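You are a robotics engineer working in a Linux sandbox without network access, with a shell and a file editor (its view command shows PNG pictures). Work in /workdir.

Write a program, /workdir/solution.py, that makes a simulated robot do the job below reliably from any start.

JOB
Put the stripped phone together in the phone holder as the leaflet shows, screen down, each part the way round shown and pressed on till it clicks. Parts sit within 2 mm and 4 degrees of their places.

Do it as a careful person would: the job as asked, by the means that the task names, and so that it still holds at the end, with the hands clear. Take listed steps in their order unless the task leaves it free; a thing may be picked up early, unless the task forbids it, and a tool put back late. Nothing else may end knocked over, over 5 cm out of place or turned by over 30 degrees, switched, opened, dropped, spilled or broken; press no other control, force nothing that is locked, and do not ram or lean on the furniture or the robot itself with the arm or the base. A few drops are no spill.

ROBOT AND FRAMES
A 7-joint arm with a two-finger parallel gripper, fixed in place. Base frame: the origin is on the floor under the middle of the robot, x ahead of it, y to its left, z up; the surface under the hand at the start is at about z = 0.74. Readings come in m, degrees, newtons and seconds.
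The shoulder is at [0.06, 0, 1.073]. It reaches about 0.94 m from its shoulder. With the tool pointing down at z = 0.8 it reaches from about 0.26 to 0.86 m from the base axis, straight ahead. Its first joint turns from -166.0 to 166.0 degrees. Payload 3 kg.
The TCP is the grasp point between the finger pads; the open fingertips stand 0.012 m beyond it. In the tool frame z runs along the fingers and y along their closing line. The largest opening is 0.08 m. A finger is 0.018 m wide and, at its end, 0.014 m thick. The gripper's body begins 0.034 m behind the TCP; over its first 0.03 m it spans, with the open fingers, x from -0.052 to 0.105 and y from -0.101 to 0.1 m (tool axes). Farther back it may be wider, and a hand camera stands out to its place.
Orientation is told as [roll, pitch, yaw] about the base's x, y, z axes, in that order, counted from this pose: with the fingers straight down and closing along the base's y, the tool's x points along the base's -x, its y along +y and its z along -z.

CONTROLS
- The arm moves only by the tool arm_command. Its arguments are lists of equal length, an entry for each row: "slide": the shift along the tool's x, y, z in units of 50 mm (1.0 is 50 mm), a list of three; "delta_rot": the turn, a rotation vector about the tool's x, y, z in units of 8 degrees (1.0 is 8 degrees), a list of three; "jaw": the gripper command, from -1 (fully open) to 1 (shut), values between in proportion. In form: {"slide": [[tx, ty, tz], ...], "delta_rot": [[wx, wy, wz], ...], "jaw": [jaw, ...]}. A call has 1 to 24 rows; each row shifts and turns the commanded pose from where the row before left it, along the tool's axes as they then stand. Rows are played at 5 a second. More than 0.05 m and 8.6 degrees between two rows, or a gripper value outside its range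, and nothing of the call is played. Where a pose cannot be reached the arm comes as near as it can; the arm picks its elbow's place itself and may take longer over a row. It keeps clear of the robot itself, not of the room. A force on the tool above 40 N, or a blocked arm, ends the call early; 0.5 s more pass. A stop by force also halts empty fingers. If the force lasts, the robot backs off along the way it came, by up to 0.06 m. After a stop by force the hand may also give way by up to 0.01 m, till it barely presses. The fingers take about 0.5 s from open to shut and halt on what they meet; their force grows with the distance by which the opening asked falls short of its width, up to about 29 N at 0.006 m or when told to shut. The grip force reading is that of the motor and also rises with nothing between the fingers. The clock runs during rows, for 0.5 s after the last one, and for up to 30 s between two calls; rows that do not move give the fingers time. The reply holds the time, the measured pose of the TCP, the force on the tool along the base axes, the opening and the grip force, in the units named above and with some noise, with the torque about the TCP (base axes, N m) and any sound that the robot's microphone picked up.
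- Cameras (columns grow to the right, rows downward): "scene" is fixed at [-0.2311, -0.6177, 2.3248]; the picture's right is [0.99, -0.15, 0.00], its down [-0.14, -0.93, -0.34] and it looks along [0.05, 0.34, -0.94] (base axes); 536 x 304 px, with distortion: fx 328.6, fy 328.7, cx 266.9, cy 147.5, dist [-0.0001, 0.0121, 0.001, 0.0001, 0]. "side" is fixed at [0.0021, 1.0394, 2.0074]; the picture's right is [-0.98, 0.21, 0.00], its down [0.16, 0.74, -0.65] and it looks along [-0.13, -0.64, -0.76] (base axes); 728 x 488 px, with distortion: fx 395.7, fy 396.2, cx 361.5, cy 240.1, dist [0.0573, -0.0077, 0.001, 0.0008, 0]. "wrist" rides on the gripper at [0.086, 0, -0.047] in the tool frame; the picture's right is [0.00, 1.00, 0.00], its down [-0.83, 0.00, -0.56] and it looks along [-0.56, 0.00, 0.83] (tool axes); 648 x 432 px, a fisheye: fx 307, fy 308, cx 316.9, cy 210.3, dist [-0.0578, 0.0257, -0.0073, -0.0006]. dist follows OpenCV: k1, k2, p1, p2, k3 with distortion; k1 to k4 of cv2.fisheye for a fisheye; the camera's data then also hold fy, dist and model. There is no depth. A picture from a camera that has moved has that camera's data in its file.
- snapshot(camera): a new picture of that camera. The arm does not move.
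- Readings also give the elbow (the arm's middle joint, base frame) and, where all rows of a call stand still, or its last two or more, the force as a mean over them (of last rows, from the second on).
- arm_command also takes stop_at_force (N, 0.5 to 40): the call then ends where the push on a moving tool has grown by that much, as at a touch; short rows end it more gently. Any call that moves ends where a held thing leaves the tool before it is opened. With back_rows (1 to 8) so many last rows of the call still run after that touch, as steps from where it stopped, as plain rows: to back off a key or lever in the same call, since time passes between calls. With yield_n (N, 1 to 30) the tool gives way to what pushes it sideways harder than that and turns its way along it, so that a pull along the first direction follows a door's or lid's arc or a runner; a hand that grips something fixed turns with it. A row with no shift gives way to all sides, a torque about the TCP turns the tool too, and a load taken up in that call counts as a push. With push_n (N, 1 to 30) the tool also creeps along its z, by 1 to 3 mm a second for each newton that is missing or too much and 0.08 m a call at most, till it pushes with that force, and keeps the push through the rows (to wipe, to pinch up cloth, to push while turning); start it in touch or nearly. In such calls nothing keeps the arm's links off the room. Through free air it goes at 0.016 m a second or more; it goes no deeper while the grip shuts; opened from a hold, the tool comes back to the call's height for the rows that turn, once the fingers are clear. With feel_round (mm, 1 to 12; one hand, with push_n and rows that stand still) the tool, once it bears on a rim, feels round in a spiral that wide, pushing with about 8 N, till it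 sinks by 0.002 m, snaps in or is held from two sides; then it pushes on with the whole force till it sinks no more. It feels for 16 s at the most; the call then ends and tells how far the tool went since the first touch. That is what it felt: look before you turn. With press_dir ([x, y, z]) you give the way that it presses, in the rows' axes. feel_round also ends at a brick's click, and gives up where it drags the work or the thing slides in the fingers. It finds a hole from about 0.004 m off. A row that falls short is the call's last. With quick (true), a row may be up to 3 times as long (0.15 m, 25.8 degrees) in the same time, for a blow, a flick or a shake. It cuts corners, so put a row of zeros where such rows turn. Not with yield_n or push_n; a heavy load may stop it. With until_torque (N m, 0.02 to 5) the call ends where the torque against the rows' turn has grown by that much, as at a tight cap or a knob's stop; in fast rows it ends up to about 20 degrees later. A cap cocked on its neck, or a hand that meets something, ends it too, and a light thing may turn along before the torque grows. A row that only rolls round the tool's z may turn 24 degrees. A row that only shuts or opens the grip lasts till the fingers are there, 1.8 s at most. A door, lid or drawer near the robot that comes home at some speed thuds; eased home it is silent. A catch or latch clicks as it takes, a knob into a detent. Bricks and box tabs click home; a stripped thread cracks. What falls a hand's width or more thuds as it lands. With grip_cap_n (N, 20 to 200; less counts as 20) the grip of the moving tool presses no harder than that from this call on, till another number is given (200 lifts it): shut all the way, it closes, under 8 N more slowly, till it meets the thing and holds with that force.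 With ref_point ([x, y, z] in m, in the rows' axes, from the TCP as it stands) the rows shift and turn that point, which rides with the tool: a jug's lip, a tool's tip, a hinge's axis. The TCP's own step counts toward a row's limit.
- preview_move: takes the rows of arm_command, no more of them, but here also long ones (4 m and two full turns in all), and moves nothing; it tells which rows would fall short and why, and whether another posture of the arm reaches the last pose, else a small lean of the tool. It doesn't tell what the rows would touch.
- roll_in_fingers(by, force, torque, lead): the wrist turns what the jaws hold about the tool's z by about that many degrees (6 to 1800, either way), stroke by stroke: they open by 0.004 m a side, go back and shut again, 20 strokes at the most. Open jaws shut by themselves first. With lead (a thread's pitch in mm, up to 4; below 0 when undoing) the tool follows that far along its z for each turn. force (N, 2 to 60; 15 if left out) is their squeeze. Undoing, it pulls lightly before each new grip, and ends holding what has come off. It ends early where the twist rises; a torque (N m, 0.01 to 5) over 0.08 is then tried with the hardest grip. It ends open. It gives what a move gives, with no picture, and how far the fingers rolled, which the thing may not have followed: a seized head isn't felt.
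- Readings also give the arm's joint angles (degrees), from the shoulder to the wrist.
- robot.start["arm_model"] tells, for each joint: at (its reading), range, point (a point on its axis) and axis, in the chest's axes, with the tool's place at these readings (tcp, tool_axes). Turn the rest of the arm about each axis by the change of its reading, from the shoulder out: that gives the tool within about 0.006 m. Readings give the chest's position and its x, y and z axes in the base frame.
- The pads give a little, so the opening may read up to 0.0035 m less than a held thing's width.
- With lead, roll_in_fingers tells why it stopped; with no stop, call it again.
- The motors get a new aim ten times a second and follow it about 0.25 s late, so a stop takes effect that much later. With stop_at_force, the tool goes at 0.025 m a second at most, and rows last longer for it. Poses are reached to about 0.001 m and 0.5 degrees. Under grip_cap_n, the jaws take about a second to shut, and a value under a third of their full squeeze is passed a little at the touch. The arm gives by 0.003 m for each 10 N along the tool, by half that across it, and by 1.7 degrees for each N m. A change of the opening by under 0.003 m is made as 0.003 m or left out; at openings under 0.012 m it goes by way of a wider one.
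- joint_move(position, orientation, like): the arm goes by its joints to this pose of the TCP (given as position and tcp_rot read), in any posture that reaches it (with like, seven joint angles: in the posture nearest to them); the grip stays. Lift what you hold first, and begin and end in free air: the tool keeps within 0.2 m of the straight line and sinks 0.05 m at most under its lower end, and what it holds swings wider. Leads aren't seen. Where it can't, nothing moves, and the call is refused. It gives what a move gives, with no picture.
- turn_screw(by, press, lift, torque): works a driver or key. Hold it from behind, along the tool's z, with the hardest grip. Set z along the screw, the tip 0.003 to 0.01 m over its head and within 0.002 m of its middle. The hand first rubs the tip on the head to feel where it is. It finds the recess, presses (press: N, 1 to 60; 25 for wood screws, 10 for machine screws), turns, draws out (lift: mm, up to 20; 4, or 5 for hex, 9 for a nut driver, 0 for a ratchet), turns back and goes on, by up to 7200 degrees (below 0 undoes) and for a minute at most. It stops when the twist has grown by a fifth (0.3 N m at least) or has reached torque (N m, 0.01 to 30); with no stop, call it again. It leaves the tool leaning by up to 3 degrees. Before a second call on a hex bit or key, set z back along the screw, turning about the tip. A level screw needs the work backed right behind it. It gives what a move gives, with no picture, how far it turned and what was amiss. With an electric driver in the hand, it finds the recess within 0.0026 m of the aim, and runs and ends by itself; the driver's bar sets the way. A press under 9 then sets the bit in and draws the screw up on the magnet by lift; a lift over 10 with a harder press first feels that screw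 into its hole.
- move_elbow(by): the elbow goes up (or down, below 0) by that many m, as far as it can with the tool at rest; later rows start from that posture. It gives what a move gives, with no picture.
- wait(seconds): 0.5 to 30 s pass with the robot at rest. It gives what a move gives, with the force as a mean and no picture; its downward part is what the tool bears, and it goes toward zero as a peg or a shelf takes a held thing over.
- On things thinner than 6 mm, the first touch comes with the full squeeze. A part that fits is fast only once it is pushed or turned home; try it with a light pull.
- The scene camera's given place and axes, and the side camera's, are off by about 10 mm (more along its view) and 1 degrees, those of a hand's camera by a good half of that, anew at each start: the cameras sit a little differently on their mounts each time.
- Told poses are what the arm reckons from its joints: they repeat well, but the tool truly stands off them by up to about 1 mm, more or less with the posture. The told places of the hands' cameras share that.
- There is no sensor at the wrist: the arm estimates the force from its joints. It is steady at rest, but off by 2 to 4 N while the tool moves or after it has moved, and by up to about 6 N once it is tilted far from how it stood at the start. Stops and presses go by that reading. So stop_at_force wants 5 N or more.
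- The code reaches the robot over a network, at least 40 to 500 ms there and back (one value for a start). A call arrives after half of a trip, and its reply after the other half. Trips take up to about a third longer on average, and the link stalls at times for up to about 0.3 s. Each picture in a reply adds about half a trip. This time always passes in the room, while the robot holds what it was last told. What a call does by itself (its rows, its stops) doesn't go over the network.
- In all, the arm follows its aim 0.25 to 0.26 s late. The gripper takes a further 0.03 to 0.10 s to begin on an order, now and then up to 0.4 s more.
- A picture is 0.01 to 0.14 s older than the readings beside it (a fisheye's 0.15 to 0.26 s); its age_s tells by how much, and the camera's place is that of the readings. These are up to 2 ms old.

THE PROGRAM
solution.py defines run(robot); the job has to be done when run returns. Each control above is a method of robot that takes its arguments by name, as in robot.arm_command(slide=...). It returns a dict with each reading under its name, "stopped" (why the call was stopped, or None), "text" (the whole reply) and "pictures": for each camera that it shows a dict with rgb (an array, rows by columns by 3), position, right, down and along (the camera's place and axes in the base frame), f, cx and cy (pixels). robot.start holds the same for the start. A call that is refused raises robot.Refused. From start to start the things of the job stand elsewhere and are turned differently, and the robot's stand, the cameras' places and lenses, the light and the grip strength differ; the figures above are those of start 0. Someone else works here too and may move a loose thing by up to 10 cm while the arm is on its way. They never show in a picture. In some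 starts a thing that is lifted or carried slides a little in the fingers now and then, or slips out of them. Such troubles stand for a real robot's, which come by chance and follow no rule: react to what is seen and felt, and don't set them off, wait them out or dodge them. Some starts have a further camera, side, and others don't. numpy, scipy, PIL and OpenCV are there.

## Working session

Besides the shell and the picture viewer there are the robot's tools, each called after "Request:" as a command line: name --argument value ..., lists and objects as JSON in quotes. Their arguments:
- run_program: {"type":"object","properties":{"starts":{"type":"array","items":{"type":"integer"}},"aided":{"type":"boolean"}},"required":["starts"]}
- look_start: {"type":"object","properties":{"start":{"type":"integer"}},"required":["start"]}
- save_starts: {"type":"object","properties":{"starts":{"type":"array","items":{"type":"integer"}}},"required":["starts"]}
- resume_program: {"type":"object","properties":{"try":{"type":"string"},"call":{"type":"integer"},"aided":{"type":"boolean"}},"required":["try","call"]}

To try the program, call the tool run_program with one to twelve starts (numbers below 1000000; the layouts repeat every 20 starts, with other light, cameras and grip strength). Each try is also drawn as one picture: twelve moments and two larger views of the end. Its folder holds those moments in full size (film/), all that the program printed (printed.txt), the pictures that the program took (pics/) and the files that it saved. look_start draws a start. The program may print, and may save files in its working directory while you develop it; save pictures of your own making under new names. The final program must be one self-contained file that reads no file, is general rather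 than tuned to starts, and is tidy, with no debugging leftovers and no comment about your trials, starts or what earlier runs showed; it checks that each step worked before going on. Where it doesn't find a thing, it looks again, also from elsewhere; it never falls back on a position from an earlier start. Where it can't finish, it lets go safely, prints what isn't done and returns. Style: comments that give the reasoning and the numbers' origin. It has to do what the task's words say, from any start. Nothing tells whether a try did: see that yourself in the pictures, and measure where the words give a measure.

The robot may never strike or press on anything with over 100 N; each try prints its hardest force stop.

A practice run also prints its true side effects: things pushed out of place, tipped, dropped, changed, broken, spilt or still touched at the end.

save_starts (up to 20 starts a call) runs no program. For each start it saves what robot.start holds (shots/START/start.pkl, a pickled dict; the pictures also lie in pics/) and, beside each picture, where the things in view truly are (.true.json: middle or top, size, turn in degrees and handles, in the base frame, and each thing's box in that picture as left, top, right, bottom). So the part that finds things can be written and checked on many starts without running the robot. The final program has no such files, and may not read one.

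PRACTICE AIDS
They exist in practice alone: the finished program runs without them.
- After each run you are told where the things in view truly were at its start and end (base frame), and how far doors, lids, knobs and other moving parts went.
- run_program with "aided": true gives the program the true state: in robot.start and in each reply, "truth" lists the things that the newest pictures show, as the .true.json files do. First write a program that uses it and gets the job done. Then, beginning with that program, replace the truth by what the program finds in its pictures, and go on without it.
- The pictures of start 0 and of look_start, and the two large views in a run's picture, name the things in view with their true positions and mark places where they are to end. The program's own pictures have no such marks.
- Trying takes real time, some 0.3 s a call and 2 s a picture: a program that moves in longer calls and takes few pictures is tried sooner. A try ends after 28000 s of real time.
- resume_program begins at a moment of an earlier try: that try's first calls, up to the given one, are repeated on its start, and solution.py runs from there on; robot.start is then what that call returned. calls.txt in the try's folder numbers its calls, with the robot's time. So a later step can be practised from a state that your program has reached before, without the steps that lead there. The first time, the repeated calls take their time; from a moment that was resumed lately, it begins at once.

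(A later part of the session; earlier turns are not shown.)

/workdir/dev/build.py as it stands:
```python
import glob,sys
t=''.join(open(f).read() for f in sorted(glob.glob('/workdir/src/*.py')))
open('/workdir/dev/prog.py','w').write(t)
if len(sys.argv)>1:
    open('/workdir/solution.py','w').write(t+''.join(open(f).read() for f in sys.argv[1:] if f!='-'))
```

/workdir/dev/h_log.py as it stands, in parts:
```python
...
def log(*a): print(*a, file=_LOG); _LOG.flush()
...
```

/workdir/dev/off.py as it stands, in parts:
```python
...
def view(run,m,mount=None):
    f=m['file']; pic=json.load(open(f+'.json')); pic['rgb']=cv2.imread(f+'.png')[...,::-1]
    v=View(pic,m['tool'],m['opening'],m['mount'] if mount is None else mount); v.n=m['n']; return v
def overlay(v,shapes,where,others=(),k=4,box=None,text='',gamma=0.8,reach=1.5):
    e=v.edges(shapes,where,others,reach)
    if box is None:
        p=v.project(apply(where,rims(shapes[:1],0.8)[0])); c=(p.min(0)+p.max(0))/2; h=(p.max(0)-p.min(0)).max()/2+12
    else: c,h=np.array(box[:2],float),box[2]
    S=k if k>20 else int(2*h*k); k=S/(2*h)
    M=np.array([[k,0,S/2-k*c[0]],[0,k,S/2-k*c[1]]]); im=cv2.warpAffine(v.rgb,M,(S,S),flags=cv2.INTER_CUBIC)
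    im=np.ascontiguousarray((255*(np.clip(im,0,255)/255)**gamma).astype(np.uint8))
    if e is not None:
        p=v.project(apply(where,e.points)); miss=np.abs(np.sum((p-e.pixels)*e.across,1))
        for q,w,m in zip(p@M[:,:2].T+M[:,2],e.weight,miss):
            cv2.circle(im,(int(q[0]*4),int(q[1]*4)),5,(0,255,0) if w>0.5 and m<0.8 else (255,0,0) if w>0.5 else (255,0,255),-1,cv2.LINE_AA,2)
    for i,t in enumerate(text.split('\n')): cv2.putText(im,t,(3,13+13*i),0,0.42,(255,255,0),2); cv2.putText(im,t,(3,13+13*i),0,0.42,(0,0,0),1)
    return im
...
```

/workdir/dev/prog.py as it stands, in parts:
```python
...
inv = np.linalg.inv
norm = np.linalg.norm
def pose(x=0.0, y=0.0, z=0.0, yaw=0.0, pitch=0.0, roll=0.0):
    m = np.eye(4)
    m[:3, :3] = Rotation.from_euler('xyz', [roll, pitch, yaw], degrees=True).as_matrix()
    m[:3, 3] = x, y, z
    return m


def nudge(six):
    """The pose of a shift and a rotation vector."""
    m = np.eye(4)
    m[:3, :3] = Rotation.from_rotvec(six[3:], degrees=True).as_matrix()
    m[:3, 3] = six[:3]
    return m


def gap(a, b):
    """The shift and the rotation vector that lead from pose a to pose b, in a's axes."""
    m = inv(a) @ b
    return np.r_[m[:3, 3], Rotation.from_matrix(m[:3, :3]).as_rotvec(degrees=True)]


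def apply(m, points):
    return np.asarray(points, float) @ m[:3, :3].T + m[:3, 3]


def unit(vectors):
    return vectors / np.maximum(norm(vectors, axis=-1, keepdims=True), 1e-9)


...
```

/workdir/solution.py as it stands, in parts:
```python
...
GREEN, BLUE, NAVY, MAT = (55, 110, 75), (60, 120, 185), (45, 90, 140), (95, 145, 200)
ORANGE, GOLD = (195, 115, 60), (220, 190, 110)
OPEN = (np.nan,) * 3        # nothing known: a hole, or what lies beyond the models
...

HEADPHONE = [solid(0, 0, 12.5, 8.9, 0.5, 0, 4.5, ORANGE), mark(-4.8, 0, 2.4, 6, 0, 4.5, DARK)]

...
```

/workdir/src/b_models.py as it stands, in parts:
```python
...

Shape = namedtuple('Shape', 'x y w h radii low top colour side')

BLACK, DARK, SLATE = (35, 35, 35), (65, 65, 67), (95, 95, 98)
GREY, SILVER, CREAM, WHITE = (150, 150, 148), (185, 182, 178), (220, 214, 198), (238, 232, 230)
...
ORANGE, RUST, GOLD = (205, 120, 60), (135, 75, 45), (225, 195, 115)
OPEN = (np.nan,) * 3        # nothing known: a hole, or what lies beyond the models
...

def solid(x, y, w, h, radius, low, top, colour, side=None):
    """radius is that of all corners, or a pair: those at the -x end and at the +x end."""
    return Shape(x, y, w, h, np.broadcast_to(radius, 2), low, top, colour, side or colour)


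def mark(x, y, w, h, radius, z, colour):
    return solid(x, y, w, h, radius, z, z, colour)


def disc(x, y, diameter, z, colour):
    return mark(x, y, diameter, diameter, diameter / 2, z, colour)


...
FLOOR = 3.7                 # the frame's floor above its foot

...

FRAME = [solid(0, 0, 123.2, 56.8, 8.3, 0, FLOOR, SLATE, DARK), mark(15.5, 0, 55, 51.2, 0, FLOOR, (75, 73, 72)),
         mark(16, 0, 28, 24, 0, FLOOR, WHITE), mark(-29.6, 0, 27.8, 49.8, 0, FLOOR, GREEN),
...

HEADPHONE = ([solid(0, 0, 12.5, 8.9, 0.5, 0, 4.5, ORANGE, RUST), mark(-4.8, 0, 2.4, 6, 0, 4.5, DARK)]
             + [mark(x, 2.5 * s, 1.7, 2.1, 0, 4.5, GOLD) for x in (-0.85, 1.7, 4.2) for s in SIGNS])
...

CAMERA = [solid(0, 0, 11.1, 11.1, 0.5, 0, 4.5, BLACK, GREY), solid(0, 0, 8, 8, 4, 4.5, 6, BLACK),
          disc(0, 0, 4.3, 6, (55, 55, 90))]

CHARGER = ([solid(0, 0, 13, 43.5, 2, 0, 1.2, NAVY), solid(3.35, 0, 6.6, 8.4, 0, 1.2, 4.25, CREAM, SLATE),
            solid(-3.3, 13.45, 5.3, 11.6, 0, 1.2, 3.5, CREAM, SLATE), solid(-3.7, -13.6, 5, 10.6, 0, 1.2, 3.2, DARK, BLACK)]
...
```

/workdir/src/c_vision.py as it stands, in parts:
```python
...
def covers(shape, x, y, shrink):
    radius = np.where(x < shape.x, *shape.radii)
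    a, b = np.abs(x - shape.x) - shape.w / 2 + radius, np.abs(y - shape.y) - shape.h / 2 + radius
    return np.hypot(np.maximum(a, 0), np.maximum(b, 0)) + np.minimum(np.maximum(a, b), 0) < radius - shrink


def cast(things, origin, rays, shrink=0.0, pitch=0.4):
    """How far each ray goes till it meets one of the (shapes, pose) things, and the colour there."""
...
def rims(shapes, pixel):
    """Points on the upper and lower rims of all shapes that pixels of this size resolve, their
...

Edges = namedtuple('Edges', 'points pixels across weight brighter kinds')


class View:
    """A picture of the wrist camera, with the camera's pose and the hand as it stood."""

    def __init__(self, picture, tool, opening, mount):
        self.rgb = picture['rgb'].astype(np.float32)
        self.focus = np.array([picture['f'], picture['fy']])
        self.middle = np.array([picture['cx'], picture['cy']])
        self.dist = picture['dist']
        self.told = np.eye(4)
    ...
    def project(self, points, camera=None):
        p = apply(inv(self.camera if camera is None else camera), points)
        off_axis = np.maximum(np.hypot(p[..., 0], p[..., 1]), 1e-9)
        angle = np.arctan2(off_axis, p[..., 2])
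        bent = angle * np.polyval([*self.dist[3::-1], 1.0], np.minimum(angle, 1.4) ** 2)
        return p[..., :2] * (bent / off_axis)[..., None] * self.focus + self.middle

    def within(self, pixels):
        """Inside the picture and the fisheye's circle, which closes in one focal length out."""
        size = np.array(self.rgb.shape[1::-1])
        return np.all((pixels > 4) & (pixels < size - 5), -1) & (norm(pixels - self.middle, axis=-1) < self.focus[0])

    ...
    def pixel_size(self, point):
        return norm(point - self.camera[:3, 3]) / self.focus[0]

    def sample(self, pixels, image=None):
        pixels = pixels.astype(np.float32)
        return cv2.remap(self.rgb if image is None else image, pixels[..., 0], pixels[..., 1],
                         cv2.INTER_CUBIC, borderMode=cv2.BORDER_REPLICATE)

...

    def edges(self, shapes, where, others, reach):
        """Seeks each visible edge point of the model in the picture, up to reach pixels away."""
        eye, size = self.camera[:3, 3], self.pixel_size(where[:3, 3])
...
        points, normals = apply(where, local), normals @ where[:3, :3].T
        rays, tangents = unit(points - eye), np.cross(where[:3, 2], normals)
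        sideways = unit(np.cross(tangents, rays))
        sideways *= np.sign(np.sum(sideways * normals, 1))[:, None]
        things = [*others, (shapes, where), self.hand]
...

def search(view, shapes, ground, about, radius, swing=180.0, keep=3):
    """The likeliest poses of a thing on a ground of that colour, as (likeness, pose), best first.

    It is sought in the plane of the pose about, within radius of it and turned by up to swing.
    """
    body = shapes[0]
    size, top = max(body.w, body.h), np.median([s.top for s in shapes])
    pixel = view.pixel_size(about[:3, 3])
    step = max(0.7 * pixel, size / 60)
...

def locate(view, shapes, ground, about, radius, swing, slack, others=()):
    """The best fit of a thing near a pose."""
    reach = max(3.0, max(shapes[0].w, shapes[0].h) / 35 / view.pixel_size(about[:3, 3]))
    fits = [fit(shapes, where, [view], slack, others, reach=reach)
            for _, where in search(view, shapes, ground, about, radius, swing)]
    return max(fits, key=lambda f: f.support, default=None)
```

View /workdir/v/a.png

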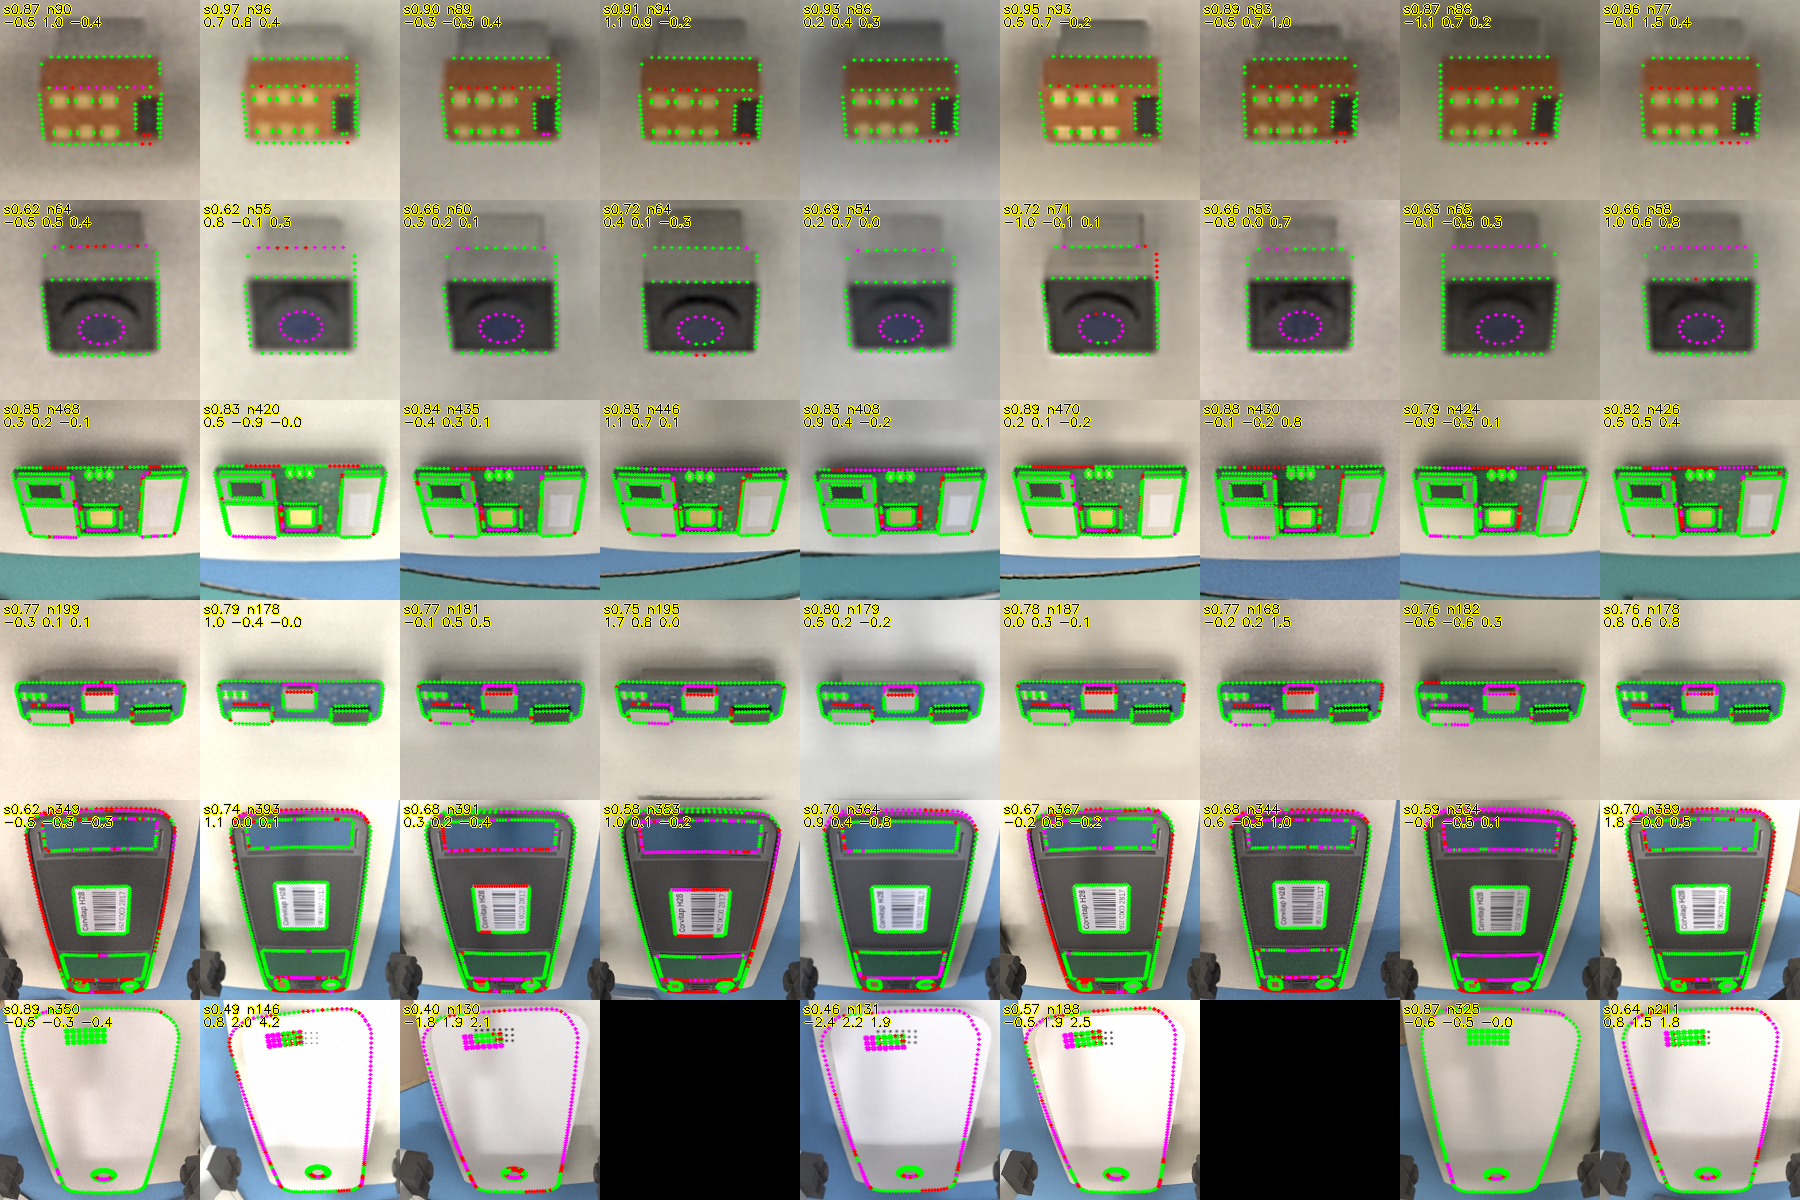

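```bash
cd /workdir; python - <<'E'
s=open('src/b_models.py').read()
s=s.replace("'x y w h radii low top colour side')","'x y w h radii low top colour side wall')")
s=s.replace('''def solid(x, y, w, h, radius, low, top, colour, side=None):
    """radius is that of all corners, or a pair: those at the -x end and at the +x end."""
    return Shape(x, y, w, h, np.broadcast_to(radius, 2), low, top, colour, side or colour)''','''def solid(x, y, w, h, radius, low, top, colour, side=None, wall=np.inf):
    """radius is that of all corners, or a pair: those at the -x end and at the +x end."""
    return Shape(x, y, w, h, np.broadcast_to(radius, 2), low, top, colour, side or colour, wall)''')
s=s.replace("FLOOR, SLATE, DARK), mark(15.5","FLOOR, SLATE, DARK), solid(0, 0, 123.2, 56.8, 8.3, FLOOR, RIM, DARK, wall=1),\n         mark(15.5")
s=s.replace("FLOOR = 3.7                 # the frame's floor above its foot","FLOOR, RIM = 3.7, 5.4       # the frame's floor and the top of its rim, above its foot")
s=s.replace(""", solid(0, 0, 8, 8, 4, 4.5, 6, BLACK),
          disc(0, 0, 4.3, 6, (55, 55, 90))]""",", solid(0, 0, 8, 8, 4, 4.5, 6, BLACK)]")
s=s.replace("1.2, 4.25, CREAM, SLATE)","1.2, 4.25, CREAM, GREY)").replace("0, 4.5, ORANGE, RUST)","0, 4.5, ORANGE)").replace("ORANGE, RUST, GOLD = (205, 120, 60), (135, 75, 45), ","ORANGE, GOLD = (195, 115, 60), ")
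open('src/b_models.py','w').write(s)
s=open('src/c_vision.py').read()
s=s.replace("""    return np.hypot(np.maximum(a, 0), np.maximum(b, 0)) + np.minimum(np.maximum(a, b), 0) < radius - shrink
""","""    depth = radius - np.hypot(np.maximum(a, 0), np.maximum(b, 0)) - np.minimum(np.maximum(a, b), 0)
    return (depth > shrink) & (depth < shape.wall)
""")
a=s.index("Edges = named"); b=s.index("class View")
s=s[:a]+'''# Edges of a model as a view should show them: points in the thing's axes, their pixels, the way
# across the edge, how the colour changes that way (zero if unknown), and each point's share.
Edges = namedtuple('Edges', 'points pixels across change share')


def contrast(slope, change):
    """How steeply the colour changes the expected way, or any way where none is expected."""
    return np.where(change.any(-1), np.sum(slope * change, -1), norm(slope, axis=-1))


'''+s[b:]
a=s.index("    def edges("); b=s.index("def search(")
s=s[:a]+'''    def expect(self, shapes, where, others=()):
        """The edges that a thing at that pose would show, among other things and the hand."""
        eye, size = self.camera[:3, 3], self.pixel_size(where[:3, 3])
        local, normals, kinds = rims(shapes, size)
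        points, normals = apply(where, local), normals @ where[:3, :3].T
        rays, tangents = unit(points - eye), np.cross(where[:3, 2], normals)
        sideways = unit(np.cross(tangents, rays))
        sideways *= np.sign(np.sum(sideways * normals, 1))[:, None]
        things = [*others, (shapes, where), self.hand]

        def beside(pixels, things):
            return cast(things, eye, unit(points + pixels * size * sideways - eye))[1]

        inner, outer = beside(-0.8, things), beside(0.8, things)
        change, pixels = np.nan_to_num(outer - inner), self.project(points)
        keep = (self.within(pixels) & (cast(things, eye, rays, 0.1)[0] > norm(points - eye, axis=1) - 0.3)
                & np.isnan(beside(-3, [self.hand])[:, 0]) & np.isnan(beside(3, [self.hand])[:, 0])
                & ((np.isnan(inner[:, 0]) != np.isnan(outer[:, 0])) | (norm(change, axis=1) > 40)))
        across = unit(self.project(points + 0.1 * tangents) - pixels)[:, ::-1] * (-1, 1)
        across *= np.sign(np.sum(across * (self.project(points + 0.1 * sideways) - pixels), 1))[:, None]
        share = np.bincount(kinds[keep])[kinds[keep]] ** -0.5           # so that marks count beside a long outline
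        return Edges(local[keep], pixels[keep], across[keep], unit(change[keep]), share)

    def measure(self, edges, reach):
        """Finds the edges in the picture, up to reach pixels off: where, how surely, and the bright side."""
        # Colour profiles across the edge, in quarter pixels, averaged over three along it.
        offsets = np.arange(-reach - 2, reach + 2.01, 0.25)
        line = edges.pixels[:, None] + offsets[:, None] * edges.across[:, None]
        profile = sum(self.sample(line + k * edges.across[:, None, ::-1] * (-1, 1)) for k in (-1, 0, 1)) / 3
        slope = 4 * gaussian_filter1d(profile, 2.8, axis=1, order=1, mode='nearest')
        strength = contrast(slope, edges.change[:, None])

        # Of the peaks the strongest wins, a near one before a far one.
        before, here, after = strength[:, 7:-9], strength[:, 8:-8], strength[:, 9:-7]
        merit = np.where((here >= before) & (here > after), here, 0) / (1 + (offsets[8:-8] / reach) ** 2)
        pick = np.arange(len(merit)), merit.argmax(1)
        a, b, c, seen = before[pick], here[pick], after[pick], slope[:, 8:-8][pick]
        found = offsets[8:-8][pick[1]] + 0.125 * np.clip((a - c) / np.minimum(a - 2 * b + c, -1e-6), -1, 1)
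        agreement = np.clip((b / np.maximum(norm(seen, axis=1), 1e-6) - 0.4) / 0.3, 0, 1)
        weight = np.clip((b - 3) / 7, 0, 1) * agreement * (merit[pick] > 0)     # grain alone gives about 3
        return edges.pixels + found[:, None] * edges.across, weight, np.sign(seen.sum(1))


def sweep(view, shapes, where, extent, others=()):
    """Tries poses within extent (x, y, z and the turns about them) on a grid that shifts the
    edges by about a pixel a step, and returns the one whose edges the picture shows best."""
    edges = view.expect(shapes, where, others)
    if not len(edges.points):
        return where
    axes = np.flatnonzero(extent)
    rates = np.array([view.project(apply(where @ nudge(0.01 * np.eye(6)[k]), edges.points)) - edges.pixels for k in axes]) / 0.01
    counts = np.asarray(extent)[axes] * np.sqrt(np.mean(np.sum(rates ** 2, 2), 1))
    counts *= min(1.0, (12000 / np.prod(2 * counts + 1)) ** (1 / len(axes)))       # keeps the work in bounds
    ticks = [np.linspace(-1, 1, 2 * int(np.ceil(n)) + 1) for n in counts]
    grid = np.stack(np.meshgrid(*ticks), -1).reshape(-1, len(axes))
    smooth = cv2.GaussianBlur(view.rgb, (0, 0), 0.7)
    down, right = np.gradient(smooth, axis=(0, 1))
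    scores = []
    for chunk in np.array_split(grid * np.asarray(extent)[axes], len(grid) // 1000 + 1):
        pixels = edges.pixels + np.tensordot(chunk, rates, 1)
        slope = view.sample(pixels, right) * edges.across[:, :1] + view.sample(pixels, down) * edges.across[:, 1:]
        strength = contrast(slope, edges.change)
        scores.append(strength / (np.abs(strength) + 12) @ edges.share / edges.share.sum())
    six = np.zeros(6)
    six[axes] = grid[np.argmax(np.concatenate(scores) - 0.01 * norm(grid, axis=1))] * np.asarray(extent)[axes]
    return where @ nudge(six)


Fit = namedtuple('Fit', 'pose support count doubt mount')


def fit(shapes, where, views, slack, others=(), prior=None, mount_slack=np.zeros(6), reach=2.5):
    """Fits a thing's pose to the edges in the views, starting at where.

    slack says how far (x, y, z, then the turns about them) it may be from the prior pose.
    With mount_slack the camera's seat on the hand is fitted, too. The last unknown is how far
    bright areas bleed into dark ones. support is the share of the model's edges that was found.
    """
    prior = where if prior is None else prior
    spread = np.r_[slack, mount_slack, 0.3]
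    free = np.flatnonzero(spread)
    cameras = [v.camera for v in views]
    x = np.r_[gap(prior, where) * (spread[:6] > 0), np.zeros(7)]

    def misses(x):
        place, mount = prior @ nudge(x[:6]), nudge(x[6:12])
        return np.concatenate([np.sum((v.project(apply(place, e.points), c @ mount) - found) * e.across, 1) - x[12] * bright
                               for v, c, e, found, _, bright in seen])

    for reach in np.geomspace(reach, 1.5, 2 + int(np.log(reach / 1.5) / 0.6)):
        expected = [v.expect(shapes, prior @ nudge(x[:6]), others) for v in views]
        seen = [(v, c, e, *v.measure(e, reach)) for v, c, e in zip(views, cameras, expected) if len(e.points)]
        if not seen:
            return Fit(where, 0.0, 0, np.asarray(slack, float), np.eye(4))
        weight = np.concatenate([entry[4] for entry in seen])
        miss = misses(x)
        rates = np.column_stack([(misses(x + 1e-3 * np.eye(13)[k]) - miss) / 1e-3 for k in free])
        step = np.zeros(len(free))
        for k in range(10):                 # outliers count less and less; a point is good to 0.5 px
            trust = weight / (1 + ((miss + rates @ step) / max(0.35, 0.6 * reach * 0.7 ** k)) ** 2) / 0.5 ** 2
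            normal = rates.T @ (rates * trust[:, None]) + np.diag(spread[free] ** -2.0)
            step = -np.linalg.solve(normal, rates.T @ (trust * miss) + x[free] / spread[free] ** 2)
        x[free] += step
        for v, c in zip(views, cameras):
            v.camera = c @ nudge(x[6:12])
    good = weight * np.clip(2 - np.abs(misses(x)) / 0.5, 0, 1)
    doubt = np.zeros(13)
    doubt[free] = np.sqrt(np.diag(inv(normal)))
    support = np.average(good, weights=np.concatenate([e.share for e in expected]))
    return Fit(prior @ nudge(x[:6]), support, int(good.sum()), doubt[:6], nudge(x[6:12]))


'''+s[b:]
a=s.index("def locate(")
s=s[:a]+'''def locate(view, shapes, ground, about, radius, swing, slack, others=()):
    """The best fit of a thing near a pose."""
    loose = 1 + max(shapes[0].w, shapes[0].h) / 40                      # how rough the search leaves it
    fits = [fit(shapes, sweep(view, shapes, where, (loose, loose, 0, 0, 0, min(6, swing)), others), [view], slack, others,
                reach=2.5 + slack[2] / 3) for _, where in search(view, shapes, ground, about, radius, swing)]
    return max(fits, key=lambda f: f.support, default=None)

'''
open('src/c_vision.py','w').write(s)
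s=open('dev/off.py').read()
s=s.replace("e=v.edges(shapes,where,others,reach)","e=v.expect(shapes,where,others)").replace("""    if e is not None:
        p=v.project(apply(where,e.points)); miss=np.abs(np.sum((p-e.pixels)*e.across,1))
        for q,w,m in zip(p@M[:,:2].T+M[:,2],e.weight,miss):""","""    if len(e.points):
        p=e.pixels; found,weight,_=v.measure(e,reach); miss=np.abs(np.sum((p-found)*e.across,1))
        for q,w,m in zip(p@M[:,:2].T+M[:,2],weight,miss):""").replace("int(q[1]*4)),5,","int(q[1]*4)),3,")
open('dev/off.py','w').write(s)
E
python dev/build.py; time python dev/t3.py B narrow,frame,shell; cp v/a.png v/b.png;  python dev/t3.py A frame,shell; python -c "
import cv2,numpy as np; cv2.imwrite('v/a.png',np.vstack([cv2.imread('v/b.png'),cv2.imread('v/a.png')]))"
```

```text
real	0m18.276s
user	0m31.471s
sys	0m0.701s
```

View /workdir/v/a.png

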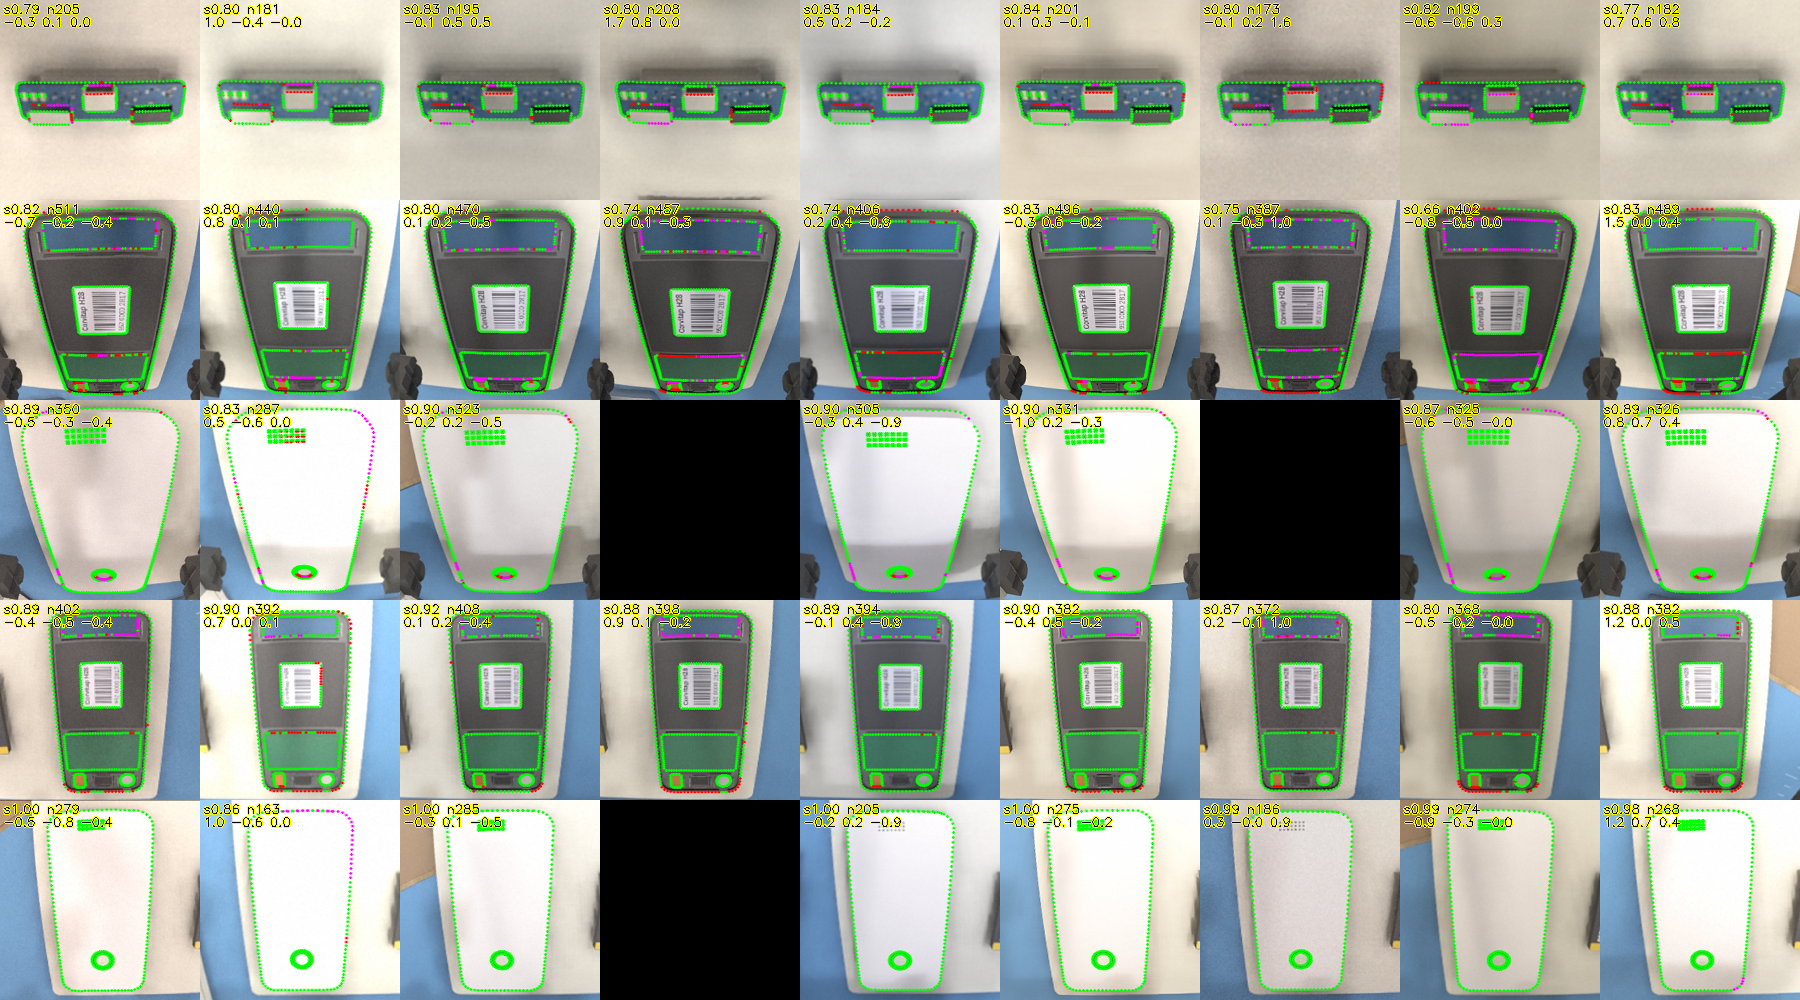

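```bash
cd /workdir && ls && wc -l src/* dev/*.py && cat src/a_head.py src/b_models.py
```

```text
dev
pics
runs
shots
solution.py
src
start0
v
    65 src/a_head.py
    89 src/b_models.py
   298 src/c_vision.py
   125 src/d_arm.py
    50 src/e_job.py
    37 dev/base.py
    51 dev/base2.py
     5 dev/build.py
    22 dev/cam.py
    30 dev/ex1.py
    33 dev/ex2.py
    37 dev/ex3.py
    18 dev/ex4.py
    53 dev/ex5.py
   127 dev/fit.py
    31 dev/h_data.py
    30 dev/h_log.py
    22 dev/layouts.py
    32 dev/off.py
   627 dev/prog.py
    11 dev/sheet.py
    17 dev/t1.py
    12 dev/t2.py
    22 dev/t3.py
    16 dev/t4.py
  1860 total
"""Puts the stripped phone together in its holder."""
from collections import namedtuple

import cv2
import numpy as np
from scipy.ndimage import gaussian_filter1d
from scipy.optimize import least_squares
from scipy.spatial.transform import Rotation

# --------------------------------------------------------------------------------------
# Poses: 4 x 4 matrices. Lengths are in mm and angles in degrees throughout.
# --------------------------------------------------------------------------------------

inv = np.linalg.inv
norm = np.linalg.norm


def pose(x=0.0, y=0.0, z=0.0, yaw=0.0, pitch=0.0, roll=0.0):
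    m = np.eye(4)
    m[:3, :3] = Rotation.from_euler('xyz', [roll, pitch, yaw], degrees=True).as_matrix()
    m[:3, 3] = x, y, z
    return m


def nudge(six):
    """The pose of a shift and a rotation vector."""
    m = np.eye(4)
    m[:3, :3] = Rotation.from_rotvec(six[3:], degrees=True).as_matrix()
    m[:3, 3] = six[:3]
    return m


def gap(a, b):
    """The shift and the rotation vector that lead from pose a to pose b, in a's axes."""
    m = inv(a) @ b
    return np.r_[m[:3, 3], Rotation.from_matrix(m[:3, :3]).as_rotvec(degrees=True)]


def apply(m, points):
    return np.asarray(points, float) @ m[:3, :3].T + m[:3, 3]


def unit(vectors):
    return vectors / np.maximum(norm(vectors, axis=-1, keepdims=True), 1e-9)


def wrap(angle, period=360.0):
    return (angle + period / 2) % period - period / 2


def yaw_of(m):
    return np.degrees(np.arctan2(m[1, 0], m[0, 0]))


def tilt_of(m):
    return np.degrees(np.arccos(np.clip(m[2, 2], -1, 1)))


def levelled(m):
    return pose(*m[:3, 3], yaw_of(m))


def raised(m, by):
    return pose(z=by) @ m


# --------------------------------------------------------------------------------------
# The things. Each is a list of upright prisms and flat marks with rounded corners, measured
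# in calibrated close-ups. A thing's origin is the middle of its foot; its x runs from the
# phone's camera end to its bottom end, as the leaflet shows the part lying in the frame.
# Colours only say which way the picture changes across an edge, so they can be rough.
# --------------------------------------------------------------------------------------

Shape = namedtuple('Shape', 'x y w h radii low top colour side wall')

BLACK, DARK, SLATE = (35, 35, 35), (65, 65, 67), (95, 95, 98)
GREY, SILVER, CREAM, WHITE = (150, 150, 148), (185, 182, 178), (220, 214, 198), (238, 232, 230)
GREEN, BLUE, NAVY, MAT = (55, 110, 75), (60, 120, 185), (60, 100, 145), (95, 145, 200)
ORANGE, GOLD = (195, 115, 60), (225, 195, 115)
OPEN = (np.nan,) * 3        # nothing known: a hole, or what lies beyond the models
HAND = (-1, -1, -1)         # the gripper, whose edges are never measured


def solid(x, y, w, h, radius, low, top, colour, side=None, wall=np.inf):
    """radius is that of all corners, or a pair: those at the -x end and at the +x end."""
    return Shape(x, y, w, h, np.broadcast_to(radius, 2), low, top, colour, side or colour, wall)


def mark(x, y, w, h, radius, z, colour):
    return solid(x, y, w, h, radius, z, z, colour)


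def disc(x, y, diameter, z, colour):
    return mark(x, y, diameter, diameter, diameter / 2, z, colour)


SIGNS = (-1, 1)
PAD_TOP = 16.8              # the holder's two pads, on which the frame lies
FLOOR, RIM = 3.7, 5.4       # the frame's floor and the top of its rim, above its foot

HOLDER = ([solid(0, 0, 168.5, 94.3, 5, 0, 8.7, SILVER, NAVY)]
          + [solid(44.1 * s, 0, 18, 40, 2, 8.7, PAD_TOP, BLACK) for s in SIGNS]
          + [solid(66.6 * s, 0, 9, 34, 0, 8.7, 19.5, BLUE) for s in SIGNS]
          + [solid(44.1 * s, 32.8 * t, 16.1, 8, 0, 8.7, 19.5, BLUE) for s in SIGNS for t in SIGNS])

FRAME = [solid(0, 0, 123.2, 56.8, 8.3, 0, FLOOR, SLATE, DARK), solid(0, 0, 123.2, 56.8, 8.3, FLOOR, RIM, DARK, wall=1),
         mark(15.5, 0, 55, 51.2, 0, FLOOR, (75, 73, 72)),
         mark(16, 0, 28, 24, 0, FLOOR, WHITE), mark(-29.6, 0, 27.8, 49.8, 0, FLOOR, GREEN),
         mark(52.7, 0, 11.7, 42, 0, FLOOR, NAVY), mark(-52.8, 17, 11.8, 7.8, 0, FLOOR, ORANGE),
         disc(-52.7, -17, 10.2, FLOOR, SILVER)]

HEADPHONE = ([solid(0, 0, 12.5, 8.9, 0.5, 0, 4.5, ORANGE), mark(-4.8, 0, 2.4, 6, 0, 4.5, DARK)]
             + [mark(x, 2.5 * s, 1.7, 2.1, 0, 4.5, GOLD) for x in (-0.85, 1.7, 4.2) for s in SIGNS])

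EARPIECE = [solid(0, 0, 8.1, 13.05, 1, 0, 4.2, DARK, BLACK)]

MOTOR = [solid(0, 0, 11, 11, 5.5, 0, 4.4, SILVER), disc(0, 0, 5, 4.4, DARK)]

MAIN_BOARD = ([solid(0, 0, 29.8, 53, 1, 0, 1.25, GREEN), mark(-6.05, 0, 13, 13, 1, 1.25, (45, 70, 55)),
               mark(-6.05, 0, 8.5, 8.5, 0, 1.25, GOLD), solid(-5.8, 16.5, 15.9, 17.2, 0, 1.25, 3.55, CREAM, SLATE),
               solid(8.4, 16.5, 10.3, 17.1, 0, 1.25, 3.55, GREY, SLATE), mark(8.4, 16.5, 6.75, 10.8, 0, 3.55, DARK),
               solid(0, -19, 27.3, 12.2, 0, 1.25, 3.55, CREAM, SLATE)]
              + [mark(13.1, y, 3.3, 1.9, 0, 1.25, GOLD) for y in (-3, 0, 3)])

CAMERA = [solid(0, 0, 11.1, 11.1, 0.5, 0, 4.5, BLACK, GREY), solid(0, 0, 8, 8, 4, 4.5, 6, BLACK)]

CHARGER = ([solid(0, 0, 13, 43.5, 2, 0, 1.2, NAVY), solid(3.35, 0, 6.6, 8.4, 0, 1.2, 4.25, CREAM, GREY),
            solid(-3.3, 13.45, 5.3, 11.6, 0, 1.2, 3.5, CREAM, SLATE), solid(-3.7, -13.6, 5, 10.6, 0, 1.2, 3.2, DARK, BLACK)]
           + [mark(2.9, y, 3.1, 1.6, 0, 1.2, GOLD) for y in (15, 17.4, 19.8)])

COVER = [solid(0, 0, 45.8, 56.2, (7.4, 0), 2.6, 4.1, SLATE), mark(1.7, 0, 12, 12, 1, 4.1, OPEN),
         mark(-10.8, -19, 13.9, 5.9, 0, 4.1, GOLD), mark(-2, 14.6, 29, 1.1, 0, 4.1, GOLD),
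         mark(-6, 22.4, 21, 1.1, 0, 4.1, GOLD), mark(-16.2, 18.5, 1.1, 7.8, 0, 4.1, GOLD)]

SPEAKER = [solid(0, 0, 14.85, 53.5, (0, 6.3), 4.4, 5.9, DARK),
           mark(-0.33, 5.5, 8.8, 17, 1, 5.9, CREAM), mark(-0.33, 5.5, 6.7, 14.8, 0, 5.9, DARK)]

BATTERY = [solid(0, 0, 57, 53.4, 0.5, 0, 5.3, DARK), mark(-25.5, 0, 6, 53.4, 0, 5.3, GOLD),
           mark(18.56, 17.43, 8.8, 8.9, 2, 5.3, WHITE)]

SHELL = ([solid(0, 0, 126.3, 59.9, 9.8, 0, 8.05, WHITE), disc(-36.1, 0, 14.8, 8.05, DARK), disc(-36.1, 0, 10.8, 8.05, OPEN)]
         + [disc(x, 2.2 * k - 1.55, 1.1, 8.05, DARK) for x in (52.1, 54.3, 56.5) for k in range(7)])

TIP = 12.0                  # the fingertips stand this far beyond the TCP
DOWN = np.diag([-1.0, 1.0, -1.0, 1.0])      # the tool's axes at zero roll, pitch and yaw


def hand_shapes(opening):
    """What of the gripper can hide things, in tool axes: fingers, links and body, a little large."""
    half = opening / 2
    return ([solid(0, s * (half + 7.6), 19.5, 15.6, 0, -16, TIP, HAND) for s in SIGNS]
            + [solid(0, s * (half + 24), 30, 44, 0, -36, -10, HAND) for s in SIGNS]
            + [solid(0, 0, 76, 210, 0, -44, -33, HAND)])
```

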